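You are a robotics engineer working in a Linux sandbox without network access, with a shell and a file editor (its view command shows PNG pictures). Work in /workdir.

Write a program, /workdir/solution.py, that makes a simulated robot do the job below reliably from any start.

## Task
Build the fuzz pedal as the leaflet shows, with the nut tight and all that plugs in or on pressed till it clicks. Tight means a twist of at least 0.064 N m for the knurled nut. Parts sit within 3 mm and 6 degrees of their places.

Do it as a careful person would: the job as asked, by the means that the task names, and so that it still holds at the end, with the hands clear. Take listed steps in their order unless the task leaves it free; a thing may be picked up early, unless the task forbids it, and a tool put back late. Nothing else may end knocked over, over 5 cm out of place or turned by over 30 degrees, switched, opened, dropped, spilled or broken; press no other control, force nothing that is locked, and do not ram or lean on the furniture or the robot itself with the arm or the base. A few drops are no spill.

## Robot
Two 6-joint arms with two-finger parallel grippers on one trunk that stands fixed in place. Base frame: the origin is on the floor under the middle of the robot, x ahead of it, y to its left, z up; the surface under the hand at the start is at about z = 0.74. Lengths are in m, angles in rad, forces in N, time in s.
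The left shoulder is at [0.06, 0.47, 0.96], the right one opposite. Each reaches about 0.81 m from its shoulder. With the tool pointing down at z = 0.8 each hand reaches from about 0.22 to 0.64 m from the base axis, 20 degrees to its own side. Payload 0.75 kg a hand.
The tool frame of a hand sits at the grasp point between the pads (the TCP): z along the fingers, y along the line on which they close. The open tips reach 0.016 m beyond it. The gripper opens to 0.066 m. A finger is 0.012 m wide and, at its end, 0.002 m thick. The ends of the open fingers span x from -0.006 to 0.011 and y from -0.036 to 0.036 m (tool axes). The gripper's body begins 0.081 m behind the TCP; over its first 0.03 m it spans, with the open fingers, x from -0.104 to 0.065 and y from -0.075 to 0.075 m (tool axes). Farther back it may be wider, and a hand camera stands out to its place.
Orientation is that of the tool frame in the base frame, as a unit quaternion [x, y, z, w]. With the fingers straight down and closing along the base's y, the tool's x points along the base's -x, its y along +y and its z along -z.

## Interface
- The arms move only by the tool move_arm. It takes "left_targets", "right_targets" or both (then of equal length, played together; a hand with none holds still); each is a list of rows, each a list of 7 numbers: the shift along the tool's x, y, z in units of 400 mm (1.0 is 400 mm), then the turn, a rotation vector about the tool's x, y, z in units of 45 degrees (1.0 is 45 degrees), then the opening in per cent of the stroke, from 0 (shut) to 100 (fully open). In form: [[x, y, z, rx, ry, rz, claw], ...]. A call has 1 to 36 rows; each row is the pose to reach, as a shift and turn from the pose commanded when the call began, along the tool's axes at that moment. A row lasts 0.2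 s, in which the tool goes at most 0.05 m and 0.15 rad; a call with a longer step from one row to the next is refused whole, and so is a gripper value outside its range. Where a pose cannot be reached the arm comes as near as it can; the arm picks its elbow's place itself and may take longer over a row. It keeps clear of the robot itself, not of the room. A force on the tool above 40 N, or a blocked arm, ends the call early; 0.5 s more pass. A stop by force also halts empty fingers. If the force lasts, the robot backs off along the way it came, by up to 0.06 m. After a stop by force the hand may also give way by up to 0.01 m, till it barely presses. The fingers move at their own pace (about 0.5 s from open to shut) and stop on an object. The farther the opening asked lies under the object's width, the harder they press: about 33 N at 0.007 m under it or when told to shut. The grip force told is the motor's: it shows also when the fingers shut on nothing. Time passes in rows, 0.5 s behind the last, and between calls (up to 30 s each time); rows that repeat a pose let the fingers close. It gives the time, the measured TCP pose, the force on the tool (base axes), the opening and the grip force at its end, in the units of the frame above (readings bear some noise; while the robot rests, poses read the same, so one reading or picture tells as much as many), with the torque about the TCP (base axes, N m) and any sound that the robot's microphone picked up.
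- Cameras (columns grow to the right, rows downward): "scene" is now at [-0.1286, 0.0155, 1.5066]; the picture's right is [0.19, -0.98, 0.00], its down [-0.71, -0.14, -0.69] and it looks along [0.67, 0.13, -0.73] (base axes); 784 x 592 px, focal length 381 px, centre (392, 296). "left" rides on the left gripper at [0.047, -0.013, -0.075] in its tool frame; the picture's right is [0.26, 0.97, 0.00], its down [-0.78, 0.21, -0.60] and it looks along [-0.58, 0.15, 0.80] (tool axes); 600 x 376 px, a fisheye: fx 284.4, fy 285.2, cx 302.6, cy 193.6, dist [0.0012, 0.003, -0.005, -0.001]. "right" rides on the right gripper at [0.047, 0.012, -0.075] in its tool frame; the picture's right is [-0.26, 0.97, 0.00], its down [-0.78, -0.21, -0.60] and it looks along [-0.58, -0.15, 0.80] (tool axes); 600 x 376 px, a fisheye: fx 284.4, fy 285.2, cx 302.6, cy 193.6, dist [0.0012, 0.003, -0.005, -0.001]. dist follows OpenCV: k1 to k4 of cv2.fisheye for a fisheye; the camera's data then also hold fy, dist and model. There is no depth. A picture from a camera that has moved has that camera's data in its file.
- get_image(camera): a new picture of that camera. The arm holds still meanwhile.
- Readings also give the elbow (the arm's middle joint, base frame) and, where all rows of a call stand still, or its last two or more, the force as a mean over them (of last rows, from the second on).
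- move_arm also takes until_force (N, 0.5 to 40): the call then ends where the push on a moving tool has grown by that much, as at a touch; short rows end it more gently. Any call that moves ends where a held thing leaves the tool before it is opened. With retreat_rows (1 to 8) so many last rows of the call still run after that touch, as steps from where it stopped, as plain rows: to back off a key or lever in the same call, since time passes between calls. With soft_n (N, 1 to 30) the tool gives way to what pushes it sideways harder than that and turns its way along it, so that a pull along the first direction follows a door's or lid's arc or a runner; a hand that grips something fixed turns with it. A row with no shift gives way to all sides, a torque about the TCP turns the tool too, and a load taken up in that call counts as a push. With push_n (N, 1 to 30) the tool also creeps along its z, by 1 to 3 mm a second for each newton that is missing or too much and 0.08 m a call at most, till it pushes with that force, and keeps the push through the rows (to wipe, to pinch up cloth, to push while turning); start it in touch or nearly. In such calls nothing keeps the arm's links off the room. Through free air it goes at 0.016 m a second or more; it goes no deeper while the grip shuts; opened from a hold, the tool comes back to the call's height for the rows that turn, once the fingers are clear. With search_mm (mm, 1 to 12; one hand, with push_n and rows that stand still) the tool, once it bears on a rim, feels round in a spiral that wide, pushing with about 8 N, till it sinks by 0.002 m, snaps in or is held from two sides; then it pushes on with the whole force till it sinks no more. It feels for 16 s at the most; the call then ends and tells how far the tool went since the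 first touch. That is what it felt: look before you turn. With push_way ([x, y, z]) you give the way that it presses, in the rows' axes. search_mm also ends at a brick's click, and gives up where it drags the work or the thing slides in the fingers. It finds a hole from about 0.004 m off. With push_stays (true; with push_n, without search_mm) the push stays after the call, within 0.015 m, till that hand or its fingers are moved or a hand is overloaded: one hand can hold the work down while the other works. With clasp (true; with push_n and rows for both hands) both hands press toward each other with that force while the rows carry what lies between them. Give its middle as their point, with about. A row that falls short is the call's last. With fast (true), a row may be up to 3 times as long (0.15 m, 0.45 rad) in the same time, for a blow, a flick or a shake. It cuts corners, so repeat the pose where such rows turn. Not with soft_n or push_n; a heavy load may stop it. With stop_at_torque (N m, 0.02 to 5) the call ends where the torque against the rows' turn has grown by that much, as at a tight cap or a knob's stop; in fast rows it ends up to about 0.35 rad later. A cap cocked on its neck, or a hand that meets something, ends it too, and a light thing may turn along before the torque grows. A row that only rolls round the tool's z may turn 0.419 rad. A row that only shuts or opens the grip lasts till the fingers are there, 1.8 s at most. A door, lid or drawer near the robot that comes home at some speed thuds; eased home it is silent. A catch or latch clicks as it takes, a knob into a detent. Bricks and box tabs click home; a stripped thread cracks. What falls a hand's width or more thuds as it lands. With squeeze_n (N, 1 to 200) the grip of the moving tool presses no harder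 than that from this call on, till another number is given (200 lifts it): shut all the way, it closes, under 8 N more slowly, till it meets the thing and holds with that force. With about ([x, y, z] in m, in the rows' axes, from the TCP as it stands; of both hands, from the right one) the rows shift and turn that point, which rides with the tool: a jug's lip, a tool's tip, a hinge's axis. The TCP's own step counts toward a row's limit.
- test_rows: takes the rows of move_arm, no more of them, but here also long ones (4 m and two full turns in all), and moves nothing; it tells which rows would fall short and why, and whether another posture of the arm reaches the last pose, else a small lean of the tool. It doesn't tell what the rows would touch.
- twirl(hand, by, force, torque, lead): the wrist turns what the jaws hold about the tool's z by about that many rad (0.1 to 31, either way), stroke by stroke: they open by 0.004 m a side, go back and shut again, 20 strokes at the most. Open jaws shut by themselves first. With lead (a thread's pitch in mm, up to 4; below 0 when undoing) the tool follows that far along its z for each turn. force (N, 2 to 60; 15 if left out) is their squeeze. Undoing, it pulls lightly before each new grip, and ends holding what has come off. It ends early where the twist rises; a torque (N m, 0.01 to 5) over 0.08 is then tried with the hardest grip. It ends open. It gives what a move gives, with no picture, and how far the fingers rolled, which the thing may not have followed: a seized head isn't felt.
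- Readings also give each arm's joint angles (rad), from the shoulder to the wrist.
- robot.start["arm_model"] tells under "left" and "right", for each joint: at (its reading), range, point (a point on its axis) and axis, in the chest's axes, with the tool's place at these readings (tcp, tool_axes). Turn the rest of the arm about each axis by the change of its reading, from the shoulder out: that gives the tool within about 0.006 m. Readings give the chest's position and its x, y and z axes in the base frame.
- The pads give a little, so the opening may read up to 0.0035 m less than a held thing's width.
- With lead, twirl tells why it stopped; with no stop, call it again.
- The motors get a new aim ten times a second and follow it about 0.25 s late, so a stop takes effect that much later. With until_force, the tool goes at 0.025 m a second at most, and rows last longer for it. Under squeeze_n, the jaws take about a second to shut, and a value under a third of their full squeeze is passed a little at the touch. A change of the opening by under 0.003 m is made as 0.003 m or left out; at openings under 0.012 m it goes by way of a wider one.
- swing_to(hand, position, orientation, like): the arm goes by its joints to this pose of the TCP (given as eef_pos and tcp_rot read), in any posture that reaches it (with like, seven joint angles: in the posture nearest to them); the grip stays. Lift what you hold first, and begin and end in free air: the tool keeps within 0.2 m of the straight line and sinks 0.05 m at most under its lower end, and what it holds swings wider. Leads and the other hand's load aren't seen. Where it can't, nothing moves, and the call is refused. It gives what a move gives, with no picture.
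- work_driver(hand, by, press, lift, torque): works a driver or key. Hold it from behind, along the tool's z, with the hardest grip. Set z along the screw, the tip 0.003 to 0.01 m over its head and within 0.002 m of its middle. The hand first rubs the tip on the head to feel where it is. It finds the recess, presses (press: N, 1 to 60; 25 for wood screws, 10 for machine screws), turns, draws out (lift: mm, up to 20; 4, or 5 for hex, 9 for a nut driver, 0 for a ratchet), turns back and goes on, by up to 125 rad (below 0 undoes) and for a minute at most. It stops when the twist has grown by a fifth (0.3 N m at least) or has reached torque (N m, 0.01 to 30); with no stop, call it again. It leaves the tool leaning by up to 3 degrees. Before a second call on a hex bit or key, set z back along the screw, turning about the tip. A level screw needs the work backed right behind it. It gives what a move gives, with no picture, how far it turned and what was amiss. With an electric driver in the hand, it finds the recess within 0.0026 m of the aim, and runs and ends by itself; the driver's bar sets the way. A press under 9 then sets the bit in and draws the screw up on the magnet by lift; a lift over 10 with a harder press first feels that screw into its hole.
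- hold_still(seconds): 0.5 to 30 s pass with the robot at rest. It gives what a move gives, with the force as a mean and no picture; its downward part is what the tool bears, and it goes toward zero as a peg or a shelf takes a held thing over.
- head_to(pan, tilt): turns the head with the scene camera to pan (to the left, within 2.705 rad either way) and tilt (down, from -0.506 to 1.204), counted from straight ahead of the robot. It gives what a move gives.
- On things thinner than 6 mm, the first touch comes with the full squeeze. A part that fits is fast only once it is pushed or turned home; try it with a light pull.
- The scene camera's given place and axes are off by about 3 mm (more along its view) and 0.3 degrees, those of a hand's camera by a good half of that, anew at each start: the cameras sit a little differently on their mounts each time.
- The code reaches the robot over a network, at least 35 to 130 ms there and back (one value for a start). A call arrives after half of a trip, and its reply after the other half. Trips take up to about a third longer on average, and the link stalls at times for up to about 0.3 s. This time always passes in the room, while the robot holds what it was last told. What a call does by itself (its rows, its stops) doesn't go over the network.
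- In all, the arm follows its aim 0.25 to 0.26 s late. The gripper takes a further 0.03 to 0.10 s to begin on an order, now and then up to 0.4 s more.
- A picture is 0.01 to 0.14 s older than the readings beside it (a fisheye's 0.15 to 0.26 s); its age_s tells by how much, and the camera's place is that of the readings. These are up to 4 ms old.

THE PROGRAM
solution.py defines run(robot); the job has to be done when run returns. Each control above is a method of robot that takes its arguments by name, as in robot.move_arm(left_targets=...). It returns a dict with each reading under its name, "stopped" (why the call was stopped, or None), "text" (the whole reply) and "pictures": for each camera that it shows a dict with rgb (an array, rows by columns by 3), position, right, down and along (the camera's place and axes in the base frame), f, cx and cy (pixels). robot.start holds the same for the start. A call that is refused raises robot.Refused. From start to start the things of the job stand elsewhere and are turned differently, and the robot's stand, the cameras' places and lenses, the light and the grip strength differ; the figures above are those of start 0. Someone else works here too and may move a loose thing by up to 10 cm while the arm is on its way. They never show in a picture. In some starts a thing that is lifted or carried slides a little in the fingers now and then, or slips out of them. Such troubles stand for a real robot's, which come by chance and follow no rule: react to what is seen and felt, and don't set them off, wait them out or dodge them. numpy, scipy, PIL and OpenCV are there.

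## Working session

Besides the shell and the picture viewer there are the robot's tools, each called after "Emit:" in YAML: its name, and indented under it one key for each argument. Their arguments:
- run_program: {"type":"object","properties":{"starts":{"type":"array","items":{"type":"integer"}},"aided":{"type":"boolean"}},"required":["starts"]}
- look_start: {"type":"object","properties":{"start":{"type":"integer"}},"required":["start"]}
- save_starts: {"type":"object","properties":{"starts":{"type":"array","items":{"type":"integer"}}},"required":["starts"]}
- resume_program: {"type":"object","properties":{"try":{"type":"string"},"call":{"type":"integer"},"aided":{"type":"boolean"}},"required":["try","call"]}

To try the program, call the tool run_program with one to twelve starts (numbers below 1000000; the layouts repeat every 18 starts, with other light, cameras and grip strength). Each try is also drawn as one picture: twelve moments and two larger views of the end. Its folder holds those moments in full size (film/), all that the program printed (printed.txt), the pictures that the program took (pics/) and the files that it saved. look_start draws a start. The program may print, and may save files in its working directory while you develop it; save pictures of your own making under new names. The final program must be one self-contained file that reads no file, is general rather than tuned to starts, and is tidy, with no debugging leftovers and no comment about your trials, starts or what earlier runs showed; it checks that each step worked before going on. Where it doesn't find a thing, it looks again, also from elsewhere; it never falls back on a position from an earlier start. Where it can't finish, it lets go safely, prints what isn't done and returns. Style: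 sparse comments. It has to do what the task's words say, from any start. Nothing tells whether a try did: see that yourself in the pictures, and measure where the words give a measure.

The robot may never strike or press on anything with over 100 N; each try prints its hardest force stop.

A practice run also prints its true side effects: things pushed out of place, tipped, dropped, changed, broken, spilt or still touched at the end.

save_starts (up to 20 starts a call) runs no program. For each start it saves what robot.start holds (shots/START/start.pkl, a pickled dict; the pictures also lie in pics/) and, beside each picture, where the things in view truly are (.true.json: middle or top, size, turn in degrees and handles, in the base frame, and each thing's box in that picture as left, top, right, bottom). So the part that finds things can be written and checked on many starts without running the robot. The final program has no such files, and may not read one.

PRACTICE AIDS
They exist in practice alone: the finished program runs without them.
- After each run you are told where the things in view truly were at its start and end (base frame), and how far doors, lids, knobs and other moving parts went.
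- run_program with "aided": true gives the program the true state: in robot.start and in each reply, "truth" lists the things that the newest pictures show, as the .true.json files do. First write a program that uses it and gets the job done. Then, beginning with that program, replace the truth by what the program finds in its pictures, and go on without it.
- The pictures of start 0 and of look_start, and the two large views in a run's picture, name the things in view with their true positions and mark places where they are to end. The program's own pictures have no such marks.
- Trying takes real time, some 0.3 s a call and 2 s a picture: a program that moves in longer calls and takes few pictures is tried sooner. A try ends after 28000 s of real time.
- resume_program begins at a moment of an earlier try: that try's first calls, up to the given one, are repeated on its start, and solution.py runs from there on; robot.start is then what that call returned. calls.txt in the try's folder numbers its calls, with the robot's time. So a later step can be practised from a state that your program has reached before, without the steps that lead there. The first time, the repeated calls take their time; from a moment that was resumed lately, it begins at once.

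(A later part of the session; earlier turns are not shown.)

```bash
cd /workdir && cat src/j_job.py
```

```text
# ---------------------------------------------------------------- the job

SURVEY = np.array([[0.72, -0.27, 2.43, -0.04, 1.09, -0.57], [0.26, 0.24, 1.74, -0.12, 1.2, -1.52],
                   [0.44, 0.58, 1.25, -0.2, 1.1, -2.63], [0.76, 0.27, 1.83, -0.13, 1.05, -1.79],
                   [0.97, 0.37, 1.74, 0.02, 0.98, -0.61], [0.9, 0.56, 1.41, -0.3, 1.11, -0.14],
                   [0.74, 0.71, 1.24, -0.06, 0.97, -0.02], [0.77, 0.7, 1.22, 0.3, 1.29, 0.74],
                   [0.59, 0.92, 0.73, -0.02, 1.43, 0.07], [0.33, 0.46, 1.46, 0.04, 1.34, 0.05],
                   [0.56, 0.39, 1.63, 0.13, 1.09, 1.56], [0.65, 0.17, 1.98, 0.02, 0.88, 2.73],
                   [0.24, 0.38, 1.55, 0.01, 0.92, 2.8]])
PARKED = np.array([0.0, -0.2, 1.79, 0.0, 1.55, 0.0])
HOVER, NUT_STROKE, THREAD = 0.04, 1.5 * pi, 13 * pi
MISHAPS = Trouble, ValueError, LookupError, cv2.error  # A picture that shows too little can upset a fit.
DITHER = np.c_[[0, 0, 1, -1, 0, 0, 1, -1, 1, -1], [0, 0, 0, 0, 1, -1, 1, -1, -1, 1], np.zeros((10, 4))] * MM


class Job:
    def __init__(self, robot):
        readings, self.sounds = dict(robot.start), []
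        self.arms = [Arm(robot, hand, readings, self.sounds) for hand in HANDS]
        self.bench, self.active, self.move, self.troubled = Bench(), None, None, False
        self.planner = Planner(self.bench, self.arms)
        self.fitted, self.sure, self.excused = [], False, 0
        self.dropped, self.misfits, self.rolls, self.baffled = set(), 0, 0, False
        self.turned, self.twists, self.tight = 0.0, [], False

    @property
    def pedal(self):
        return self.bench.bodies["base"]

    @property
    def unlatched(self):
        """How many fitted parts are not clicked in, going by the snaps and pops heard."""
        clicked = self.sounds.count("snap") - self.sounds.count("pop") + self.excused
        return sum(KIT[name].clicks for name in self.fitted) - clicked

    @property
    def thread_left(self):
        """How far the nut should still be over its place."""
        return max(6 * MM - self.turned / (2 * pi) * 0.9 * MM, 0)

    @property
    def undone(self):
        steps = [f"fit the {name}" for name in ORDER if name not in self.fitted]
        return steps + ["tighten the nut"] * (not self.tight) + ["press all parts home"] * (self.unlatched + self.excused > 0)

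    def use(self, arm):
        """Only one hand at a time is over the table."""
        if self.active not in (None, arm):
            self.bench.travel(self.active, self.active.forward(PARKED))
        self.active = arm

    def survey(self):
        for arm in self.arms:
            self.bench.travel(arm, arm.forward(PARKED))
        views = []
        for arm in self.arms:
            self.use(arm)
            own = []
            for q in SURVEY:
                self.bench.travel(arm, arm.forward(q))
                own.append(arm.look())
            arm.balance = balance_colours(own)
            arm.refresh(own[0])
            arm.mount = fit_mount(own)
            views += [arm.view(view.picture, view.read, view.gap) for view in own]
        found = find_kit(views)
        print({n: round(float(s), 2) for n, (s, b) in found.items()})  #D
        for name in KIT:
            score, body = found.get(name, (0, None))
            if score > 0.45:
                self.bench.bodies[name] = body
            else:
                self.bench.missing[name] = body.centre if body else np.array([0.42, 0, TABLE])
        for body in self.bench.others():
            self.bench.adopt(body, views)
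        self.bench.mark_out()

    def peer(self, place, earlier, height=0.085):
        """A close view of a place, or None if no hand gets there."""
        arm, T = self.planner.viewpoint(place, earlier, self.active, height)
        if arm:
            self.use(arm)
            arm.opening = STROKE
            self.bench.travel(arm, T)
            return arm.look()

    def seek(self, name, last, places=(), lenience=0.0):
        """Looks for a part where it was last known to be, then at further places; if it is found, gives the views."""
        part, scene, views, leads = self.planner.parts[name], self.bench.others(name), [], []
        queue, best = [last] * 3 + list(places), (0.3, None)
        home = self.fitted and name != "base" and Body(name, part.model, self.pedal.T @ part.place)
        while queue:
            place = queue.pop(0) * [1, 1, 0] + TABLE * UP
            view = self.peer(place, views, max(0.085, 1.4 * part.model.radius))
            if not view:
                continue
            views.append(view)
            score, body = find_lost(views, name, part, place, scene, [best[1], home], name in STANDS and name not in self.dropped)
            if body: note("search", views[-1], [body], scene, score, np.r_[body.centre - last, 0, 0, 0]); dump(f"seek{len(NOTES) - 1}", (views, name, place, scene)); print("     up", body.T[2, :3], body.perched)  #D
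            if body and part.model.large:
                score -= 4 * max(self.bench.outside(body.centre), 0)  # The floor beyond the table can pass for a large part.
            best = max(best, (score, body), key=SCORE)
            if score > 0.28 and hypot(*(body.centre - place)[:2]) > 0.04:
                if all(np.linalg.norm(body.centre - lead) > 0.03 for lead in leads):
                    leads.append(body.centre)
                    queue[:0] = [body.centre] * 2
            elif len(views) > 1 and score > max(max(0.6 - 0.05 * len(views), 0.42 - 0.015 * len(views), 0.3) - lenience, best[0] - 0.1):
                self.bench.adopt(body, views)
                body.vouched = True
                return views
            if len(views) % 6 == 0 and best[1]:
                queue.insert(0, best[1].centre)
                best = max(0.3, best[0] - 0.1), best[1]

    def search(self, name):
        """Finds a missing part, and any of its neighbours that it has pushed."""
        last, places = self.bench.missing[name], grid(np.arange(0.24, 0.62, 0.09), np.arange(-0.36, 0.37, 0.09), [TABLE])
        views = self.seek(name, last, sorted(places[self.bench.outside(places) < 0.06], key=lambda place: np.linalg.norm(place - last)))
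        views = views or self.seek(name, last, [last] * 6, lenience=0.1)
        if not views:
            raise Stuck(f"the {name} cannot be found")
        for other in self.bench.others(name):
            scene = self.bench.others(other.name)
            near = other.name in KIT and other.gap_to(np.vstack([last, self.bench.bodies[name].points])).min() < 0.02
            showing = best_views(views, other.centre, scene, 2, views) if near else []
            if showing: print("   neighbour", other.name, round(fit_lying(showing, other.at(other.T), scene, (3, 1.5)), 2))  #D
            if showing and fit_lying(showing, other.at(other.T), scene, (3, 1.5)) < 0.35:
                self.seek(other.name, other.centre)

    def holding(self, arm):
        return abs(arm.gap - self.move.width) < 3 * MM

    def back_off(self):
        """After trouble: the hand clear of everything, and empty."""
        arm = self.active
        if arm.load and self.holding(arm) and self.move.returns < 2:
            self.move.returns += 1
            arm.line(raised(arm.tool, 0.02), learn=0)
            self.move.goal = self.move.body.T
            self.put_down(self.move)
            self.bench.lose(self.move.body)
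            return
        if arm.load:
            self.bench.lose(arm.load.at(arm.tool @ arm.load.T))
            self.dropped.add(arm.load.name)
            arm.load = None
        if not arm.opening:
            arm.relax()
            arm.grip(arm.gap + LET_GO)
        with suppress(Trouble):
            arm.line(raised(arm.tool, 0.03), learn=0)

    def locate(self, body, view):
        """Corrects the pose of a body on the table from a close view."""
        part, scene = self.planner.parts[body.name], self.bench.others(body.name)
        trial, centre = body.at(body.T), body.centre
        shift = best_shift([Outline(view, trial, scene)], 14)
        trial.shift(np.r_[view.on_level(view.project(centre) + shift, centre[2]) - centre, 0, 0, 0])
        support = fit_lying([view], trial, scene, (4, 2.5, 1.5))
        score = max(support, (support + likeness([view], trial, part.key, scene)) / 2)
        if body.name.endswith("knob") and body.T[2, 2] > 0.9:
            trial.T = trial.T @ pose(R=rot_z(pointer_angle(view, trial)))
        if body.name.endswith("jack"):
            turned = trial.at(trial.T)
            trial = turned if orient([view], turned, scene) > 0.01 else trial
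        if not part.turns and abs(body.T[2, 2]) > 0.9:
            trial.T = pose(trial.T[:3, 3], body.T[:3, :3])
        note("locate", view, [trial], scene, score, offset(trial.T, body.T))  #D
        if score > 0.3:
            body.T = trial.T
        elif not body.vouched:
            self.bench.lose(body)
            raise Trouble(f"the {body.name} is not where it was")

    def inspect(self, arm, view):
        """Corrects the pose of the load in the hand; tells whether it still sits as it was gripped."""
        load, key = arm.load, self.planner.parts[arm.load.name].key
        tool, scene = view.T @ inv(arm.mount), self.bench.others(load.name)

        def trial(start, shift, turn, reaches=(6, 4, 2.5, 1.5)):
            body = load.at(tool @ start)
            fit = Fit(scene).free(body, shift, turn, axes=tool[:3, :3]).see([view], [body]).solve(reaches)
            return max(fit.support() - 0.1, (fit.support() + likeness([view], body, key, scene)) / 2), inv(tool) @ body.T

        def strayed(T):
            before, now = (view.project(apply(tool @ P, load.model.points)) for P in (self.move.held, T))
            tipped = angle_between(T[:3, 2], self.move.held[:3, 2]) / DEG
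            return max(np.linalg.norm(now - before, axis=1).mean(), 0.6 * tipped) > 6 + 2 * self.move.alarms

        score, T = trial(self.move.held, [0.8, 0.2, 1.5 if load.model.large else 0.12], [0.3, 0.4, self.move.play])
        if self.move.regarded:
            unmoved = trial(self.move.held, 0.1, 0.3, (1.5,))
            print("      unmoved", round(unmoved[0], 2), round(score, 2))  #D
            score, T = unmoved if unmoved[0] > score - 0.05 else (score, T)
        if score < 0.33 or strayed(T):
            slides = itertools.product((0, 3, -3, 6, -6), (0, 4), (0, 12, -12))
            starts = [pose(FINGERTIP + [x * MM, 0, z * MM], rot_y(turn * DEG)) @ pose(-FINGERTIP) @ self.move.held for x, z, turn in slides]
            other, slid = max((trial(start, [2, 0.3, 1.5], [1.5, 5, 3]) for start in starts), key=SCORE)
            print("   slid?", round(score, 2), round(other, 2), offset(slid, self.move.held) * np.repeat([1e3, 1 / DEG], 3))  #D
            plain = other > score + 0.08 + 0.07 * self.move.alarms and (other > 0.4 or score < 0.2)
            if plain if strayed(slid) else other > score + 0.15 or strayed(T):
                score, T = other, slid
        firm = not strayed(T)
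        note(f"inspect {firm}", view, [load.at(tool @ T)], scene, score, offset(T, self.move.held))  #D
        if load.name.endswith("knob") and (tool @ T)[2, 2] > 0.9:
            T = T @ pose(R=rot_z(pointer_angle(view, load.at(tool @ T))))
            print("      pointer", round(offset(T, self.move.held)[5] / DEG, 1))  #D
        load.T = T
        return firm

    def straddle(self, arm, T, body):
        """Brings the open fingers down to T, a second time if they miss it; tells whether nothing was in their way."""
        tips = apply(T, hull(arm.opening))[:, 2].min() - body.points[:, 2].min()
        goal = raised(T, -1.5 * MM * (-0.5 * MM < tips < 1.2 * MM))
        for first in (True, False):
            arm.line(withdrawn(goal, 0.018), learn=0.8 * first)
            if body.name in STANDS:
                arm.descend(T, np.array([9, 5, 2]) * MM)
            arm.line(goal, learn=0)
            miss = arm.miss(T)
            print("straddle", miss * 1e3)  #D
            if miss[2] < -4 * MM or miss[2] < 2 * MM and hypot(*miss[:2]) < 2.5 * MM:
                break
            goal = nudge(goal, np.r_[miss * 0.8 * first, 0, 0, 0])
        if -4 * MM < miss[2] < -1 * MM:
            arm.line(raised(goal, 0.8 * miss[2]), learn=0)
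        return arm.miss(T)[2] > -4 * MM

    def regard(self, move):
        """Looks at the load over the bare table; unless it has tipped, how it sits there becomes its seat."""
        arm, loose = move.arm, self.planner.parts[move.body.name].drop
        firm = self.inspect(arm, arm.look())
        if not firm and angle_between(arm.load.T[:3, 2], move.held[:3, 2]) > (15 if loose else 4) * DEG:
            return False
        yaw = heading(move.held[:3, :3].T @ arm.load.T[:3, 0])
        move.held = arm.load.T if loose else pose(arm.load.T[:3, 3], move.held[:3, :3] @ rot_z(yaw * (move.play > 1)))
        move.regarded = True
        return True

    def take(self, move):
        arm, body, self.move = move.arm, move.body, move
        self.use(arm)
        arm.opening = move.width + move.spare
        self.bench.travel(arm, raised(body.T @ move.grasp, HOVER))
        self.locate(body, arm.look())
        T = body.T @ move.grasp
        turned = np.linalg.norm(offset(T, arm.tool)[3:]) > 25 * DEG
        if turned or arm.leeway(T) < -0.03 or self.bench.clearance(T, arm.opening, body.name, ground=False) < 0.3:
            raise Trouble(f"the {body.name} needs another grasp")
        if self.straddle(arm, T, body):
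            arm.grip(0)
        print("take", arm.hand, body.name, "miss", arm.miss(T) * 1e3, "tilt", round(angle_between(T[:3, 2], -UP) / DEG))  #D
        print("gap", arm.gap, move.width, arm.reading("grip_force"), "miss", arm.miss(T) * 1e3)  #D
        if arm.opening or not 0.6 * move.width < arm.gap < move.width + 3 * MM:
            arm.grip(move.width + move.spare)
            self.bench.lose(body)
            raise Trouble(f"the {body.name} is not in the fingers")
        held, move.width = inv(arm.tool) @ body.T, arm.gap + 1 * MM
        held[1, 3] = inv(move.grasp)[1, 3]
        move.held = pose(held[:3, 3], inv(move.grasp)[:3, :3])
        arm.load = body.at(move.held)
        del self.bench.bodies[body.name]
        arm.line(raised(arm.tool, 0.02))
        return self.regard(move)

    def let_go(self, move):
        """Opens as far as there is room, and farther if the fingers still bear on something."""
        arm = move.arm
        body, arm.load = arm.load.at(arm.tool @ arm.load.T), None
        room = {spare: min(self.bench.clearance(arm.tool, move.width + spare, None, False), 1) for spare in (10 * MM, 7 * MM, LET_GO)}
        arm.relax()
        arm.grip(move.width + max(room, key=lambda spare: room[spare] + 10 * spare))
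        for _ in range(3):
            if arm.reading("grip_force") > 3:
                arm.grip(arm.opening + 4 * MM)
        print("let go", arm.gap, arm.reading("grip_force"))  #D
        return body

    def put_down(self, move):
        arm = move.arm
< truncated lines 283-393 >
...M < heights[-1] < highest or (self.unlatched < 0 if part.clicks else heights[-1] < 1.5 * MM):
                break
            arm.press(force)
            heights.append(-arm.miss(T)[2])
            print("PRESS", force, -arm.miss(T) * 1e3, arm.reading("ft_force"))  #D
        arm.press(3)
        if not part.clicks:
            return heights[-1] < 3 * MM
        inside, slid = min(heights[:2]) < min(part.entry - 1.4 * MM, 4 * MM), heights[-1] < -3 * MM
        return self.unlatched < 0 or slid or inside and (self.sounds.count("snap") > snaps or not patient)

    def install(self, move):
        arm, name = move.arm, move.body.name
        part, place = KIT[name], inv(self.pedal.T) @ move.goal
        self.excused += min(self.unlatched, 0)
        for attempt, dither in enumerate(DITHER[:5] if part.clicks else DITHER):
            T, entered = self.enter(arm, nudge(place, dither), part.entry)
            if part.drop:
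                entered = self.peck(arm, T)
            elif not entered and part.clicks and attempt % 2:
                entered = self.wiggle(arm, T, part.entry)
            if entered and (part.drop or self.seat(arm, T, part, self.misfits < (8 if self.may_be_rolled(name) else 2))):
                break
            arm.line(raised(T, -arm.miss(T)[2] + 2 * MM), 0.005, learn=0)
            arm.line(raised(T, part.entry + 0.014), 0.005, learn=0)
            self.misfits += entered
            if entered or self.unlatched > 0:
                raise Trouble(f"the {name} does not go home")
        else:
            raise Trouble(f"the {name} does not go in")
        self.fitted.append(name)
        self.sure = self.unlatched <= 0
        body = self.let_go(move)
        if name.endswith("knob"):
            self.point(move, body)
        arm.line(raised(arm.tool, 0.03), learn=0)
        arm.grip(move.width + 0.025)

    def point(self, move, knob):
        """Turns a knob that the open fingers are still round till its line points as on the leaflet."""
        arm, opening = move.arm, move.arm.opening
        for _ in range(3):
            view = arm.look()
            Fit(self.bench.others()).free(knob, 1.5, [1, 1, 0.1]).see([view], [knob]).solve((5, 3, 1.5))
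            error = wrap(heading(knob.T[:, 0]) + pointer_angle(view, knob) - heading(self.pedal.T[:, 0]))
            note("point", view, [knob], self.bench.others(), 0, np.r_[0, 0, 0, 0, 0, error])  #D
            if abs(error) < 2.5 * DEG:
                break
            arm.grip(0)
            arm.roll(np.clip(error, -0.5, 0.5), apply(inv(arm.tool), knob.centre))
            arm.relax()
            arm.grip(opening)

    def check(self, view, name, lift):
        """Looks at a part that should sit by lift over its place; gives how far over it it does, or None if it is not there."""
        part = KIT[name]
        body = Body(name, part.model, raised(self.pedal.T @ part.place, lift))
        if name != "cover":
            view.others = [body]
            self.sight(view.arm, [view])
            view.others, body.T = [], raised(self.pedal.T @ part.place, lift)
        scene = self.bench.others()
        fit = Fit(scene).free(body, [0.5, 0.5, 2], [1, 1, 2]).see([view], [body]).solve((5, 3, 1.5))
        off = offset(body.T, self.pedal.T @ part.place)
        note("check", view, [body], scene, fit.support(), off)  #D
        return off[2] if fit.support() > 0.2 else None

    def verify(self, name):
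        """Settles whether a part that does not click sits in its place, by a look from here or else from other sides."""
        view, views = self.active.look(), []
        while view and self.check(view, name, self.thread_left * (name == "nut")) is None:
            views.append(view)
            view = len(views) < 3 and self.peer(apply(self.pedal.T, KIT[name].place[:3, 3]), views)
        self.sure = bool(view)
        return True

    def push(self, name):
        """Presses on a fitted part with shut fingertips, if it can be got at."""
        spot = KIT["blue pot" if name == "board" else name].place[:3, 3] * [1, 1, 0]
        depth, prism = self.pedal.model.cast(spot + 0.1 * UP, -UP[None])
        if self.pedal.model.prisms[prism[0]].colour == "orange":
            return True
        spot = spot + (0.1 - depth[0]) * UP
        arm, turn = self.planner.fingertip(apply(self.pedal.T, spot))
        self.use(arm)
        arm.opening = 0.03
        self.bench.travel(arm, pose(apply(self.pedal.T, spot) + 0.025 * UP - turn @ FINGERTIP, turn))
        self.sight(arm, [arm.look()])
        T, arm.opening = pose(apply(self.pedal.T, spot) - turn @ FINGERTIP, turn), 0.0
        for _ in range(3):
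            arm.line(raised(T, 0.012))
            if arm.descend(T, np.array([8, 5, 2, -1]) * MM) < 1.8 * MM:
                break
        for force in (8, 14, 20, 24):
            if self.unlatched > 0 and -arm.miss(T)[2] > -4 * MM:
                arm.press(force)
                print("PUSH", name, force, -arm.miss(T) * 1e3, arm.reading("ft_force"))  #D
        arm.press(3)
        arm.line(raised(arm.tool, 0.025), learn=0)
        return True

    def mend(self, names):
        """Presses these parts in turn till all fitted parts are clicked in; tells whether they are."""
        for name in names:
            if self.unlatched > 0 and KIT[name].clicks:
                self.persist(f"pressing the {name}", lambda: self.push(name), 4)
        return self.unlatched <= 0

    def spin(self, arm, pivot):
        """Runs the nut down by one stroke; the twists felt meanwhile are the wrist's own friction."""
        for step in [NUT_STROKE / 4] * 4:
            self.twists.append(arm.roll(step, pivot))
            self.turned += step
        print("   twists", np.array(self.twists[-4:]), arm.gap, arm.reading("grip_force"), self.sounds.count("pop"))  #D

    def tighten(self, arm, pivot):
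        """Turns the nut on by one stroke at the most, in small steps, till the twist has risen for good."""
        angle, rises = 0.0, [0.0]
        arm.press(7)
        while angle < NUT_STROKE - 0.1 and not self.tight:
            step = DEG * (1 if rises[-1] > 0.075 else 3 if rises[-1] > 0.045 or len(rises) < 5 else 7)
            rises.append(arm.roll(step, pivot) - np.median(self.twists))
            angle += step
            self.tight = any(len(rises) > n and np.mean(rises[-n:]) > least and min(rises[-n:]) > 0.04
                             for n, least in ((4, 0.095), (14, 0.075)))
        print("   rises", np.array(rises[1:]), arm.gap, round(angle / DEG), np.median(self.twists))  #D

    def screw(self):
        """Takes the nut and turns it on; tells whether it is tight, or else found to be off its thread."""
        def grasp(height):
            tip = apply(self.pedal.T, KIT["nut"].place[:3, 3]) + height * UP
            q = arm.joints(pose(tip + FINGERTIP[2] * UP, DOWN))
            turn = arm.forward(np.r_[q[:5], -arm.side * NUT_STROKE / 2])[:3, :3]
            return pose(tip - turn @ FINGERTIP, turn)

        arm = self.planner.builder
        self.use(arm)
        arm.opening = 0.031
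        self.bench.travel(arm, grasp(0.032))
        height = self.check(arm.look(), "nut", self.thread_left) or self.thread_left
        T = grasp(np.clip(height, 0, 6 * MM) + 2.5 * MM)
        arm.line(raised(T, 0.017))
        arm.descend(T, np.array([12, 8, 5, 2, 0]) * MM)
        free = self.turned < THREAD
        arm.relax()
        arm.grip(0, LIGHT if free else FIRM)  # A long turn in a firm grip levers the switch out of its socket.
        print("NUT", round(self.turned / 2 / pi, 2), round(height * 1e3, 1), "gap", arm.gap, -arm.miss(T) * 1e3)  #D
        gripped, pivot = abs(arm.gap - 0.02) < 2.5 * MM, apply(inv(arm.tool) @ T, FINGERTIP) * [1, 0, 1]
        if gripped:
            (self.spin if free else self.tighten)(arm, pivot)
        arm.relax()
        arm.grip(0.031)
        arm.line(raised(arm.tool, 0.025), learn=0)
        if not gripped:
            self.verify("nut")
        return self.tight or not self.sure

    def recover(self):
        if self.troubled:
            self.back_off()
            self.troubled = False
        while self.bench.missing:
            self.search(next(iter(self.bench.missing)))

    def persist(self, what, step, tries=12):
        """Repeats a step till it says that it is done, and recovers from trouble in between."""
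        for _ in range(tries):
            try:
                self.recover()
                if step():
                    return
            except MISHAPS as trouble:
                print(f"Trouble with {what}: {trouble}")
                if not isinstance(trouble, Trouble): import traceback; print("CRASH", traceback.format_exc()); say("CRASH", trouble)  #D
                self.troubled = True
        raise Stuck(f"{what} keeps failing")

    def dislodge(self, body):
        """A part that no hand can take is looked at again; the next time it is drawn into the open with shut fingertips."""
        self.bench.lose(body)
        self.baffled = not self.baffled
        print("BAFFLED", body.name, self.baffled)  #D
        if not self.baffled:
            spot, way = body.top_over(apply(body.T, body.model.centres[0])), self.planner.way_out(body)
            arm, turn = self.planner.fingertip(spot)
            self.use(arm)
            T, arm.opening = pose(spot - turn @ FINGERTIP, turn), 0.0
            self.bench.travel(arm, raised(T, 0.012))
            arm.descend(T, np.array([8, 5, 2, -1]) * MM)
            arm.line(nudge(T, np.r_[way - 3 * MM * UP, 0, 0, 0]), 0.006, learn=0)
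            print("DRAG", way * 1e3, -arm.miss(T) * 1e3, arm.reading("ft_force"))  #D
            arm.relax()
            arm.line(raised(arm.tool, 0.025), learn=0)
            self.dropped.add(body.name)

    def arrange(self):
        """Makes one move toward a good place for the base; tells whether it is there."""
        there, move = self.planner.workplace()
        if move:
            self.take(move)
            self.put_down(move)
        elif not there:
            self.dislodge(self.pedal)
        return there

    def may_be_rolled(self, name):
        """A jack looks the same on its four long sides, but clicks in on only one."""
        return name.endswith("jack") and name in self.dropped

    def fit(self, name):
        """Makes one move toward fitting a part; tells whether that has fitted it."""
        self.secure(name)
        body, planner = self.bench.bodies[name], self.planner
        if self.may_be_rolled(name) and self.rolls < self.misfits:
            body.T, self.rolls = rolled(body, 90), self.misfits
        move = planner.unstacking(name) or planner.boldly(lambda: planner.fitting(body) or planner.staging(body)) or planner.clearing(body)
        if not move:
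            self.dislodge(body)
            return False
        arm, firm = move.arm, self.take(move)
        if not move.fits:
            self.put_down(move)
            return False
        for _ in range(4):
            room = self.bench.clearance(move.goal @ inv(arm.load.T), move.width, None, ground=False)
            if not firm or room < -1 and not KIT[name].drop:
                break
            with suppress(Slid):
                self.install(move)
                return True
            print("SLID")  #D
            self.bench.travel(arm, raised(body.T @ inv(move.held), 0.02))
            firm = self.regard(move)
            move.alarms += 1
        raise Trouble(f"the {name} sits badly in the fingers")

    def disown(self, name):
        """Counts a part that does not sit right as loose again."""
        self.fitted.remove(name)
        self.planner.assemble(self.fitted)
        body = self.bench.bodies[name] = Body(name, KIT[name].model, self.pedal.T @ KIT[name].place)
        if name == "nut":
            self.turned, self.twists = 0.0, []
        if name.endswith("jack"):
            body.T = body.T @ pose(R=rot_z(pi))
        if not KIT[name].clicks:
            self.bench.lose(body)

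    def secure(self, name):
        """If a fitted part was heard to come loose, presses those round this one's place till it clicks again."""
        nearest = sorted(reversed(self.fitted), key=lambda other: np.linalg.norm((KIT[other].place - KIT[name].place)[:2, 3]))
        nearest = [other for other in nearest if KIT[other].clicks]
        if not self.mend(nearest[:1] * 2 + nearest[1:] + nearest[:2]):
            print(f"A part near the {name} came loose and was not heard to click in again.")
            self.excused += self.unlatched

    def add(self, name):
        """Fits a part, anew if it does not sit right, and sees to it that all is still clicked in."""
        self.misfits, self.rolls, self.pedal.vouched = 0, 0, False
        for chances in (2, 1, 0):
            self.persist(f"fitting the {name}", lambda: name in self.fitted or self.fit(name), 36)
            if not KIT[name].clicks:
                self.persist(f"checking the {name}", lambda: self.verify(name))
            if name == "nut" and self.sure:
                checkpoint(self, "nut on")  #D
                self.persist("tightening the nut", self.screw, 22)
            self.planner.assemble(self.fitted)
            if self.sure or KIT[name].clicks and self.mend([name] * 2):
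                break
            if not chances:
                raise Stuck(f"the {name} does not sit right")
            print("DISOWN", name)  #D
            self.disown(name)
        self.secure(name)

    def build(self):
        if not self.bench.bodies:  #D<
            self.survey()  #D>
            checkpoint(self, "survey")  #D
        if not self.fitted:  #D<
            self.persist("placing the base", self.arrange)  #D>
            checkpoint(self, "arranged")  #D
        for name in ORDER:
            if name in self.fitted and (name != "nut" or self.tight): continue  #D
            print("=====", name)  #D
            self.add(name)
            checkpoint(self, name)  #D
            if name == LAST: break  #D

    def leave(self):
        """Sets down what is still held, where it came from or else right below, and parks the hand."""
        arm = self.active
        if arm and (arm.load or self.troubled):
            with suppress(*MISHAPS):
                self.back_off()
        if arm and arm.load:
            with suppress(Trouble):
                arm.line(raised(arm.tool, self.bench.lift_needed(apply(raised(arm.tool, -1), arm.load.points), None) - 1.015), learn=0)
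            with suppress(Trouble):
                self.let_go(self.move)
        for _ in range(3):
            with suppress(Trouble):
                self.use(None)


def run(robot):
    job = Job(robot)
    try:
        job.build()
    except Exception as problem:
        print(f"Not done: {problem}. Still to do: {', '.join(job.undone)}.")
        import traceback; say("Not done", problem); print("CRASH" * (not isinstance(problem, Stuck)), traceback.format_exc())  #D
    job.leave()
    finish(job)  #D
```

```bash
cd /workdir && sed -n 278,400p src/j_job.py
```

```text
        print("let go", arm.gap, arm.reading("grip_force"))  #D
        return body

    def put_down(self, move):
        arm = move.arm
        level = arm.load.at(move.goal).points[:, 2].min()

        def landing():
            T = move.goal @ inv(arm.load.T)
            if arm.leeway(T) < -0.02 or self.bench.clearance(T, move.width, None, ground=False) < 0 or \
                    angle_between(T[:3, 2], (move.goal @ move.grasp)[:3, 2]) > 10 * DEG:
                T = move.goal @ move.grasp
            return raised(T, max(level - apply(T, arm.load.points)[:, 2].min(), TABLE - apply(T, hull(move.width))[:, 2].min()))

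        self.bench.travel(arm, raised(landing(), 0.012))
        self.inspect(arm, arm.look())
        T = landing()
        arm.line(raised(T, -1.5 * MM), stride=0.006, learn=0)
        print("put", arm.miss(T) * 1e3, arm.reading("ft_force"), "tilt", round(angle_between(T[:3, 2], -UP) / DEG))  #D
        body = settled(self.let_go(move))
        body.T = raised(body.T, level - body.points[:, 2].min())
        self.bench.bodies[body.name] = body
        righted = angle_between(move.body.T[2, :3], move.goal[2, :3]) > 0.3 and KIT[body.name].rests[0] is UPRIGHT
        if move.body.perched or righted:
            self.bench.lose(body)
        arm.line(withdrawn(arm.tool, 0.02))

    def sight(self, arm, views):
        """Corrects the pedal's pose from close views."""
        for view in views if arm.load else ():
            view.others = [arm.load.at(view.T @ inv(arm.mount) @ arm.load.T)]
        fit, T = fit_pedal(views, self.pedal, self.bench.others("base"))
        note("sight", views[-1], [self.pedal.at(T)], self.bench.others("base"), fit.least_support(), offset(T, self.pedal.T))  #D
        if fit.support() < 0.2 or fit.least_support() < 0.25 and not self.pedal.vouched:
            self.bench.lose(self.pedal)
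            raise Trouble("the pedal is not where it was")
        self.pedal.T = T

    def sight_aside(self, arm, T):
        """Sights the pedal from beside a tool pose at which the load hides it: from both sides, if both are over the table."""
        asides = [nudge(T, np.r_[self.pedal.T[:3, 0] * side * 0.07, 0, 0, 0]) for side in (1, -1)]
        overhangs = [self.bench.outside(apply(P, arm.load.centre)) if arm.leeway(P) > 0 else np.inf for P in asides]
        views = []
        for aside, overhang in zip(asides, overhangs):
            if overhang <= max(min(overhangs), 0.01) < np.inf:
                self.bench.travel(arm, aside)
                views.append(arm.look())
        self.sight(arm, views)

    def aim(self, arm, place):
        """The tool pose that brings the load to its place, by a new picture."""
        view = arm.look()
        if not self.inspect(arm, view):
            raise Slid(f"the {arm.load.name} has slid in the fingers")
        if not arm.load.model.large:
            self.sight(arm, [view])
        print("      load on pedal", offset(inv(self.pedal.T) @ arm.tool @ arm.load.T, place) * np.repeat([1e3, 1 / DEG], 3))  #D
        T = self.pedal.T @ place @ inv(arm.load.T)
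        if arm.leeway(T) < -0.03 or np.abs(arm.joints(T) - arm.read).max() > 1.2:
            raise Trouble(f"the {arm.load.name} cannot be brought to its place as it is held")
        return T

    def enter(self, arm, place, entry):
        """Lowers the load into its place from just above; gives the tool's goal, and whether it got past the rim."""
        def above():
            return raised(self.pedal.T @ place @ inv(arm.load.T), 0.065 if arm.load.name == "cover" else entry + 0.016)

        if arm.load.model.large:
            self.sight_aside(arm, above())
        self.bench.travel(arm, above())
        for _ in range(3):
            arm.line(raised(self.aim(arm, place), entry + 0.009), 0.005)
            T = self.aim(arm, place)
            if arm.descend(T, entry + np.array([6.5, 4, 2]) * MM) < 1.4 * MM:
                break
            print("AGAIN", -arm.miss(T) * 1e3)  #D
            arm.line(raised(T, entry + 0.014))
        print("ABOVE", -arm.miss(T) * 1e3)  #D
        for height in np.linspace(entry, -1 * MM, int(entry / (4.5 * MM)) + 2)[1:]:
            arm.line(raised(T, height), 0.002, learn=0)
            print("ENTER", round(height * 1e3, 1), -arm.miss(T) * 1e3, arm.reading("ft_force"))  #D
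            if -arm.miss(T)[2] > max(height + 3 * MM, 5.5 * MM):
                return T, False
        return T, True

    def peck(self, arm, T):
        """Lowers a ring that hangs on a shoulder anew from just over it, till it slips past; tells whether it has."""
        for dither in DITHER:
            height = -arm.miss(T)[2]
            if not 3 * MM < height < 8.5 * MM:
                break
            arm.line(raised(nudge(T, 0.5 * dither), height + 2 * MM), 0.002, learn=0)
            arm.line(nudge(T, 0.5 * dither), 0.002, learn=0)
            print("PECK", -arm.miss(T) * 1e3)  #D
        return -arm.miss(T)[2] < 3 * MM

    def wiggle(self, arm, T, entry):
        """Eases a load that bears on the rim of its place into it; tells whether it went in."""
        def sunk():
            return -arm.miss(T)[2] < max(min(start, entry) - 2 * MM, 3 * MM)

        start = -arm.miss(T)[2]
        if start > entry + 3 * MM:
            return False
        arm.press(2)
        if not sunk():
            arm.feel()
        print("FEEL", round(start * 1e3, 1), -arm.miss(T) * 1e3)  #D
        return sunk() and np.linalg.norm(arm.miss(T)[:2]) < 4 * MM

    def seat(self, arm, T, part, patient):
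        """Presses the load home; tells whether it may be let go. If patient, it has to have clicked for that."""
        snaps, heights = self.sounds.count("snap"), [-arm.miss(T)[2]]
        presses = (8, 1.0), (14, part.entry + 0.5 * MM), (20, 3.5 * MM), (26, 3.5 * MM)
        for force, highest in presses[:3] if part.holds[0].axis is None else presses:
            if not -3 * MM < heights[-1] < highest or (self.unlatched < 0 if part.clicks else heights[-1] < 1.5 * MM):
                break
            arm.press(force)
            heights.append(-arm.miss(T)[2])
            print("PRESS", force, -arm.miss(T) * 1e3, arm.reading("ft_force"))  #D
        arm.press(3)
        if not part.clicks:
            return heights[-1] < 3 * MM
```

```bash
cd /workdir && cat src/c_parts.py && cat dev/build.sh dev/sub.py dev/rs.sh
```

```text
# ---------------------------------------------------------------- the kit (mm; +y is the pedal's knob end)

SOLID = dict(creases=True, rounding=0.4)
BOARD_Y, BOARD_Z, COVER_Z = 15.5, 14.0, 5.0
SOCKETS = {"red pot": (-13.5, 38.5, 20.8, 20.8), "yellow pot": (13.5, 38.5, 20.8, 20.8),
           "blue pot": (0, 14.5, 20.8, 20.8), "white jack": (-14.5, -9.5, 22.8, 19.8),
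           "black jack": (14.5, -9.5, 22.8, 19.8), "switch": (0, -37.5, 21.8, 21.8),
           "transistor 1": (-18.5, -37.5, 14.8, 14.8), "transistor 2": (18.5, -37.5, 14.8, 14.8)}
COVER_HOLES = [(-13.5, 54, 8), (13.5, 54, 8), (0, 30, 8), (0, -22, 12.5)]
UPRIGHT, UPSIDE_DOWN = np.eye(3), rot_x(pi)


class Hold:
    """Where fingers may pinch a part: along one of its axes or any way round (None), tips by depths under centre.

    play is by how many degrees the part may sit askew between them.
    """

    def __init__(self, centre, axis, width, depths, merit=0.0, play=1.0):
        self.centre, self.axis, self.width = np.array(centre) * MM, axis, width * MM
        self.depths, self.merit, self.play = np.array(depths) * MM, merit, play


class Part:
    """A kind of part: its model, its holds, its place on the base, and the ways it can lie on the table.

    area is that of its key colour in mm2; turns counts its equivalent turns about its axis (0: round);
    it is let go drop mm over its place, and meets what takes it entry mm over that.
    """

    def __init__(self, prisms, key, area, holds, place=(0, 0, 0), entry=0.0, yaw=0.0, turns=1, rests=(UPRIGHT,),
                 drop=0.0, clicks=True):
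        self.model, self.key, self.area, self.holds, self.turns, self.rests = Model(prisms), key, area, holds, turns, rests
        self.place, self.entry, self.drop, self.clicks = pose(np.array(place) * MM, rot_z(yaw)), entry * MM, drop * MM, clicks


def base_prisms():
    posts = [(s * 20, y) for s in (-1, 1) for y in (61.1, 30, -30.2)] + [(0, 6), (0, -22)]
    return ([box(0, 0, 0, 4.7, 60, 146, "plate", trust=0), box(0, 0, 4.7, COVER_Z, 60, 146, "steel", trust=0.4),
             box(0, 0, COVER_Z, 8, 53.8, 140.2, "plate", trust=0.3)] +
            frame(0, -54.8, 8, 12.4, 52.6, 30.5, 1.8, 1.5, "black") +
            [disc(y, -x, 8, BOARD_Z, 7.2, "brass", sides=6, turn=rot_z(pi / 2)) for x, y in posts] +
            [disc(s * 20, 30, BOARD_Z, 19.6, 3.9, "brass", top=3.4, sides=8) for s in (-1, 1)] +
            [box(25.1, -54.8 + s * 6.4, 8, 20, 0.8, 5.8, "brass", trust=0.5) for s in (-1, 1)])


def board_prisms():
    colours = {"switch": "purple", "transistor": "gold"}
    prisms = [box(0, 0, 0, 2, 52, 105, "board")]
    for name, (x, y, wx, wy) in SOCKETS.items():
        prisms += frame(x, y, 2, 5.8, wx, wy, 2.25, 1.5, colours.get(name.split()[0], name.split()[0]))
    return prisms + [disc(s * 20, 14.5, 2, 2.05, 4.8, "hole", sides=10, trust=0.5) for s in (-1, 1)]


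def cover_prisms():
    return [box(0, 0, 0, 30, 60, 146, "orange", **SOLID)] + [disc(x, y, 30, 30.05, w, "hole") for x, y, w in COVER_HOLES]


def make_kit():
    def socket(name, z=BOARD_Z + 2):
        return SOCKETS[name][0], SOCKETS[name][1] + BOARD_Y, z

    def ring(z0, z1, width, colour, **kw):
        return [disc(0, 0, z0, z1, width, colour, **kw)] + [disc(0, 0, z, z + 0.02, 12.5, "gap") for z in (z1, z0 - 0.02)]

    def square(z, width, depths, **kw):
        return [Hold((0, 0, z), axis, width, depths, **kw) for axis in (0, 1)]

    def lengthwise(length, depth):
        return [Hold((0, 0, length / 2), 2, length, [depth, depth - 2.5], -1)]

    on_side, on_face = rot_y(pi / 2), (rot_x(pi / 2), rot_x(-pi / 2))
    kit = {
        "base": Part(base_prisms(), "brass", 40,
                     [Hold((0, -3, 3.5), 0, 60, [2.5]), Hold((0, -8, 11), 1, 35.8, [2], -0.3)]),
        "battery": Part([box(-4.85, 0, 0, 17, 35.3, 26, "teal", **SOLID), box(17.65, 0, 0, 17, 9.7, 26, "cream", **SOLID),
                         box(17.5, 0, -0.05, 0.1, 9.6, 25.6, "teal", trust=0)] +
                        [box(24, s * 6.4, 5.5, 11.5, 3, 6, "steel", trust=0) for s in (-1, 1)], "teal", 900,
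                        [Hold((0, 0, 11), 1, 26, [5.5, 3]), Hold((1.5, 0, 8.5), 0, 48, [3], -1)],
                        (-1.5, -54.8, 8), 4.4, rests=(UPRIGHT, *on_face, UPSIDE_DOWN)),
        "board": Part(board_prisms(), "board", 3000,
                      [Hold((0, y, 1), 0, 52, [3.5], -abs(y) / 30) for y in (0, 14, -9)] + [Hold((0, -7, 3), 0, 52, [2], -1.5)],
                      (0, BOARD_Y, BOARD_Z), 6),
        "switch": Part([box(0, 0, 0, 15, 17, 17, "purple", **SOLID), disc(0, 0, 15, 28.5, 11.6, "steel", trust=0.3),
                        disc(0, 0, 28.5, 34.5, 7, "steel", trust=0, sides=8), disc(0, 0, 34.5, 41, 9.4, "steel", trust=0.3)],
                       "purple", 380, square(8.5, 17, [5.5, 3.5, 1.5]) + lengthwise(41, 4), socket("switch"), 3.8, turns=4,
                       rests=(rot_y(98 * DEG), UPRIGHT)),
        "cover": Part(cover_prisms(), "orange", 9000,
                      [Hold((0, y, 22), 0, 60, [8], -abs(y) / 40) for y in (0, -20, 20)] +
                      [Hold((0, 0, 15), 0, 60, [5], -0.6), Hold((0, 0, 15), 2, 30, [-18], -1)],
                      (0, 0, COVER_Z), 26, rests=(UPRIGHT, on_side), clicks=False),
        "washer": Part(ring(0, 1.6, 22, "white"), "white", 240,
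                       [Hold((0, 0, 0.8), None, 22, [depth], merit) for depth, merit in ((4, 0), (0.3, -3))],
                       socket("switch", COVER_Z + 30), 18, turns=0, drop=4.5, clicks=False),
        "nut": Part(ring(0, 8, 20.6, "black"), "black", 280, [Hold((0, 0, 4.5), None, 20.6, [3])],
                    socket("switch", COVER_Z + 33), 9.5, turns=0, rests=(UPRIGHT, on_side), drop=9.5, clicks=False),
        "cap": Part([disc(0, 0, 0, 10.6, 21, "green"), disc(0, 0, 10.6, 12.1, 21, "green", top=18.8, creases=True)],
                    "green", 380, [Hold((0, 0, 7), None, 21, [4])], socket("switch", 51), 6, turns=0, rests=(UPRIGHT, on_side))}
    for name in ("transistor 1", "transistor 2"):
        kit[name] = Part([box(0, 0, 0, 5.6, 10, 10, "gold", **SOLID), disc(0, 0, 5.6, 14, 8.8, "brass", sides=16, rounding=0.6)],
                         "gold", 150, square(5.5, 10, [4, 3]) + square(9.2, 8.8, [2], merit=-1.5, play=6) + lengthwise(14, 3),
                         socket(name), 3.8, turns=4, rests=(rot_y(93 * DEG), UPRIGHT, UPSIDE_DOWN))
    for colour, yaw in (("white", pi), ("black", 0)):
        kit[f"{colour} jack"] = Part(
            [box(0, 0, 0, 15, 18, 15, colour, **SOLID), disc(-7.5, 0, 9, 12.2, 7.6, "steel", turn=on_side, sides=10, trust=0.3),
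             disc(-7.5, 0, 12.2, 12.25, 7, "hole", turn=on_side, sides=10, trust=0.3)],
            colour, 320, [Hold((0, 0, 8), 1, 15, [5, 3, 1]), Hold((1.6, 0, 8), 0, 21.2, [5], -1)], socket(f"{colour} jack"), 3.8, yaw,
            rests=(UPRIGHT, rot_y(-pi / 2)))
    for colour in ("blue", "yellow", "red"):
        kit[f"{colour} pot"] = Part(
            [box(0, 0, 0, 14, 16, 16, colour, **SOLID), disc(0, 0, 14, 20, 7.2, "steel", sides=12, trust=0.3),
             disc(0, 0, 20, 34, 6.2, "steel", sides=12, trust=0.3)],
            colour, 340, square(8, 16, [5, 3, 1]) + lengthwise(34, 5), socket(f"{colour} pot"), 3.8, turns=4,
            rests=(on_side, UPRIGHT))
        kit[f"{colour} knob"] = Part(
            [disc(0, 0, 0, 15.2, 18.6, colour, top=16.9), disc(0, 0, 15.2, 16, 16.9, colour, top=15.4)],
            colour, 340, [Hold((0, 0, 9), None, 18.2, [7, 5, 3])], socket(f"{colour} pot", 37), 13, rests=(UPRIGHT, rot_y(93 * DEG)))
    return kit


KIT = make_kit()
ORDER = ["battery", "board", "transistor 1", "transistor 2", "black jack", "white jack", "blue pot", "yellow pot", "red pot",
         "switch", "cover", "washer", "nut", "cap", "blue knob", "yellow knob", "red knob"]
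STANDS = {"washer": Model([box(0, 0, -13, -10, 36, 36, "wood", trust=0.5), box(0, 0, -10, 0, 8, 28, "wood", creases=True)]),
          "board": Model([box(0, 0, -13, -10, 48, 113, "wood", trust=0.3)] +
                         [box(0, s * 38, -10, 0, 30, 8, "wood", trust=0.3, creases=True) for s in (-1, 1)])}
ON_STAND = {name: Part(KIT[name].model.prisms + stand.prisms, KIT[name].key, KIT[name].area, [], turns=KIT[name].turns or 2)
            for name, stand in STANDS.items()}


class Mark:
    """What tells apart poses that share an outline: points of the part, and how they stand out in View.look.

    The poses are count turns about its axis, also turned over if a height is given; the points may lie depth inside it.
    """

    def __init__(self, points, measure, count, height=None, depth=1.5):
        self.points, self.measure, self.depth = np.array(points) * MM, measure, depth * MM
        sides = [pose()] + ([pose([0, 0, height * MM], UPSIDE_DOWN)] if height else [])
        self.poses = [side @ pose(R=rot_z(2 * pi * k / count)) for side in sides for k in range(count)]


def pale(look):
    return -np.hypot(look[:, 0], look[:, 1])


def dappled(look):
    return np.linalg.norm(np.diff(look[:, :3], axis=0), axis=1)


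def contrast_over(least):
    return lambda look: np.abs(np.diff(look[:, 2])) - least


MARKS = {"knob": Mark(grid([0], np.linspace(2.5, 6.5, 9), [16]), pale, 120),
         "jack": Mark(grid([12], np.linspace(-5, 5, 15), [11]), contrast_over(0.055), 2),
         "washer": Mark(np.vstack([grid([-4, 4], np.linspace(-13, 13, 14), [-2, -5, -8]), grid([-3, 0, 3], [-14, 14], [-2, -5, -8])]),
                        lambda look: -look[:, 2], 4)}
ALIKE = {"jack": (0, 90, 180, 270), "nut": (0, 180), "washer": (0, 180)}
SPOKES = [rot_z(k * pi / 4)[:, 0] * r for k in range(8) for r in (1, 7)]
UNDERSIDES = {"knob": Mark(SPOKES, contrast_over(0.25), 1, 16), "cap": Mark(SPOKES, contrast_over(0.25), 1, 12.1),
              "cover": Mark([[x, y, 29] + spoke * w / 8.5 for x, y, w in COVER_HOLES for spoke in SPOKES] +
                            [[x, 6, 18.5] + spoke[::-1] for x in (-30, 30) for spoke in SPOKES * 3],
                            dappled, 2, 30, np.repeat([60, 1.5], [4 * len(SPOKES), 6 * len(SPOKES)]))}


def finger_model(s):
    def section(x0, x1, y0, y1, z):
        return np.array([[x0, s * y0, z], [x1, s * y0, z], [x1, s * y1, z], [x0, s * y1, z]])

    a = np.arange(12) * pi / 6
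    knuckle = np.c_[19.5 + 10 * np.cos(a), 0 * a, -53 + 10 * np.sin(a)]
    return Model([Prism(section(-1.7, 8.2, -0.1, 1.45, 16.6), section(-23, 20.2, 5.8, 28, -43.5), "finger"),
                  Prism(knuckle + [0, s * 6, 0], knuckle + [0, s * 25, 0], "finger", trust=0),
                  box(3, s * 17, -90, -43, 46, 22, "finger", trust=0)])


FINGERS = {s: finger_model(s) for s in (-1, 1)}
FINGERTIP = np.array([3.25, 0, 16.6]) * MM


def fingers(gap):
    return [Body(f"finger {s}", model, pose([0, s * gap / 2, 0])) for s, model in FINGERS.items()]
#!/bin/bash
cd /workdir; cat src/*.py | sed 's/^    job = Job(robot)$/    job = start(robot)/' > solution.py; cat dev/harness.py "${1:-dev/x8.py}" >> solution.py; python3 -m py_compile solution.py && wc -l solution.py
import glob as _g
def _find(a):
    fs=[f for f in sorted(_g.glob('/workdir/src/*.py')) if a in open(f).read()]
    if len(fs)!=1: print('!!! MATCH',len(fs),repr(a[:90])); return None
    return fs[0]
def sub(a,b,n=1):
    f=_find(a)
    if f:
        s=open(f).read()
        if n and s.count(a)>1: print('!!! several',repr(a[:80]))
        open(f,'w').write(s.replace(a,b) if n==0 else s.replace(a,b,n))
def between(a,b,new):
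    f=_find(a)
    if f:
        s=open(f).read(); i=s.index(a); j=s.index(b,i+1) if b else len(s); open(f,'w').write(s[:i]+new+s[j:])
#!/bin/bash
# rs.sh RUNDIRPREFIX CALL [LASTPART]
cd /workdir; R=$(ls -d runs/$1*); (cat dev/x8.py; cat <<EOT
LAST='$3'
def start(robot):
    job=resume(robot,'/workdir/$R/ck$2.pkl'); job.planner.parts.update({k:v for k,v in KIT.items() if k!='base'})
    for b in job.bench.others('base'):
        if b.name in KIT: b.model=KIT[b.name].model
    return job
EOT
) > dev/x9.py; dev/build.sh dev/x9.py
```

```bash
cd /workdir && for r in runs/070* runs/071* runs/072*; do echo $r; grep -E "rises|NUT|twists" -A1 $r/log.txt | cut -c1-260 | tail -24; done; cat dev/harness.py | head -120
```

```text
runs/070_start141
runs/071_start141
--
NUT 3.0 2.2 gap 0.0199 [-0.07 -0.58 -0.01]
   twists [0.1  0.07 0.09 0.01] 0.0199 2.4 0
  note 12 sight base score 0.56 d [-0.16 -1.61  0.13] [ 0.1  -0.11 -0.64]
--
NUT 3.75 1.5 gap 0.0208 [-0.67 -0.56 -1.63]
   twists [0.1  0.09 0.06 0.09] 0.0202 2.0 0
  note 14 sight base score 0.55 d [-0.09 -1.18 -0.1 ] [ 0.01  0.03 -0.38]
--
NUT 4.5 1.2 gap 0.0208 [-1.31 -0.33  0.05]
   twists [0.08 0.04 0.06 0.06] 0.0204 1.8 0
  note 16 sight base score 0.54 d [-0.53 -0.38  0.  ] [-0.19  0.06 -0.24]
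--
NUT 5.25 0.3 gap 0.0206 [-0.07  0.3  -0.19]
   twists [0.05 0.07 0.05 0.08] 0.0199 1.5 0
  note 18 sight base score 0.51 d [ 0.08  0.25 -0.07] [ 0.16 -0.05 -0.02]
--
NUT 6.0 -0.2 gap 0.0208 [0.34 0.14 0.42]
   twists [0.07 0.04 0.09 0.09] 0.0206 1.9 0
  note 20 sight base score 0.53 d [-0.11 -0.35  0.17] [-0.05  0.03 -0.33]
--
NUT 6.75 -0.5 gap 0.0195 [-0.73 -2.   -0.72]
   rises [-0.05  0.01  0.05  0.11  0.03  0.11  0.1   0.15  0.09] 0.0191 23 0.06613878113966012
== checkpoint 753 nut t=1301.4 real=213
runs/072_start141
  note 10 sight base score 0.54 d [-0.02 -0.37 -0.12] [ 0.11  0.17 -0.38]
--
NUT 3.0 2.4 gap 0.0208 [-1.93 -1.01 -0.54]
   twists [0.1  0.09 0.08 0.06] 0.0199 1.9 0
  note 12 sight base score 0.56 d [-0.24 -1.   -0.02] [ 0.04  0.17 -0.38]
--
NUT 3.75 1.9 gap 0.0208 [ 0.04 -0.03 -0.52]
   twists [0.06 0.08 0.03 0.05] 0.0204 1.7 0
  note 14 sight base score 0.54 d [-0.3  -0.14 -0.03] [ 0.    0.07 -0.02]
--
NUT 4.5 1.2 gap 0.0206 [ 0.21  0.47 -0.88]
   twists [0.08 0.07 0.11 0.09] 0.0206 2.4 0
  note 16 sight base score 0.56 d [-0.82 -1.34 -0.55] [-0.14  0.03 -0.38]
--
NUT 5.25 0.5 gap 0.0204 [-0.03  0.63 -0.  ]
   twists [0.03 0.07 0.04 0.08] 0.0199 1.8 0
  note 18 sight base score 0.53 d [0.37 0.38 0.9 ] [ 0.16 -0.1  -0.17]
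--
NUT 6.0 0.0 gap 0.0208 [1.55 1.07 0.85]
   twists [0.06 0.06 0.05 0.05] 0.0202 3.8 0
  note 20 sight base score 0.55 d [-0.81 -0.58 -0.14] [ 0.11  0.02 -0.89]
--
NUT 6.75 -0.4 gap 0.0197 [-0.53  0.41 -0.25]
== checkpoint 740 firm t=1287.2 real=192


# ================= development harness =================
import pickle, os, time, io
np.set_printoptions(precision=2, suppress=True, linewidth=200)
BORING = ("left_", "right_", "chest", "head", "time_s", "left joints", "right joints")


say = print
if "draw" not in globals():
    LOGFILE = open("log.txt", "w", buffering=1)

    def print(*a):
        say(*a, file=LOGFILE)


class Tap:
    def __init__(self, robot):
        self.__dict__.update(robot=robot, start=robot.start, count=0, Refused=robot.Refused, quiet=False)

    def __getattr__(self, name):
        def call(**kw):
            self.count += 1
            r = getattr(self.robot, name)(**kw)
            if name == "get_image": TRUTH[:] = r.get("truth", [])
            extra = [l for l in r["text"].split("\n") if l and not l.startswith(BORING) and (name != "get_image" or "heard" in l)]
            if extra:
                print(f"   [{self.count} {name}]", " | ".join(extra))
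            return r
        return call


class Pk(pickle.Pickler):
    def persistent_id(self, o):
        if isinstance(o, Tap): return ("robot",)
        if isinstance(o, type) and globals().get(o.__name__) is o and o.__module__ == __name__: return ("class", o.__name__)
        if isinstance(o, Model):
            for k, p in KIT.items():
                if p.model is o: return ("kit", k)
            for k, m in FINGERS.items():
                if m is o: return ("finger", k)
        if isinstance(o, np.ndarray) and o.ndim == 3 and o.dtype == np.uint8:
            if id(o) not in SAVED:
                SAVED[id(o)] = o, f"{HERE}/im{len(SAVED):04d}.png"
                cv2.imwrite(SAVED[id(o)][1], o[:, :, ::-1])
            return ("im", SAVED[id(o)][1])
        return None

    def reducer_override(self, o):
        if isinstance(o, View):
            return object.__new__, (View,), {k: v for k, v in o.__dict__.items() if k not in ("look", "clear")}
        if type(o).__module__ == __name__ and not isinstance(o, (type, Exception)) and hasattr(o, "__dict__"):
            return object.__new__, (type(o),), o.__dict__
        return NotImplemented


SAVED, HERE, LOADED = {}, os.getcwd(), {}


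def dump(name, o):
    with open(name + ".pkl", "wb") as f:
        Pk(f).dump(o)


def load(path, robot=None):
    class Un(pickle.Unpickler):
        def persistent_load(self, k):
            if k[0] == "robot": return robot
            if k[0] == "class": return globals()[k[1]]
            if k[0] == "kit": return KIT[k[1]].model
            if k[0] == "finger": return FINGERS[k[1]]
            f = k[1] if os.path.exists(k[1]) else os.path.join(os.path.dirname(path), os.path.basename(k[1]))
            if f not in LOADED:
                LOADED[f] = np.ascontiguousarray(cv2.imread(f)[:, :, ::-1]); SAVED[id(LOADED[f])] = LOADED[f], f
            return LOADED[f]
    return Un(open(path, "rb")).load()


def checkpoint(job, tag=""):
    n = job.arms[0].robot.count
    dump(f"ck{n}", job)
    print(f"== checkpoint {n} {tag} t={job.arms[0].readings['time_s']} real={time.time() - T0:.0f}")


def resume(robot, path):
    tap = Tap(robot)
    tap.count = int(path.split("ck")[-1][:-4])
    return load(path, tap)


T0 = time.time()
NOTES, TRUTH = [], []


def note(tag, view, bodies, scene, score, d):
    print(f"  note {len(NOTES)} {tag} {bodies[0].name} score {score:.2f} d", d[:3] * 1e3, d[3:] / DEG)
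    NOTES.append((tag, copy.copy(view), [b.at(b.T) for b in bodies], [b.at(b.T) for b in scene], score))
    dump(f"note{len(NOTES) - 1}", NOTES[-1])
    if TRUTH: pickle.dump(TRUTH, open(f"truth{len(NOTES) - 1}.pkl", "wb"))
    NOTES[-1] = None



LOG, plain_send = [], Arm.send


def logged_send(self, aims, **options):
    text = plain_send(self, aims, **options)
    LOG.append((self.hand, self.aim_known and not options, self.aim, self.read, self.reading("ft_force"), self.reading("moment"), self.lean.copy()))
    pickle.dump(LOG, open("log.pkl", "wb"))
    return text


Arm.send = logged_send
```

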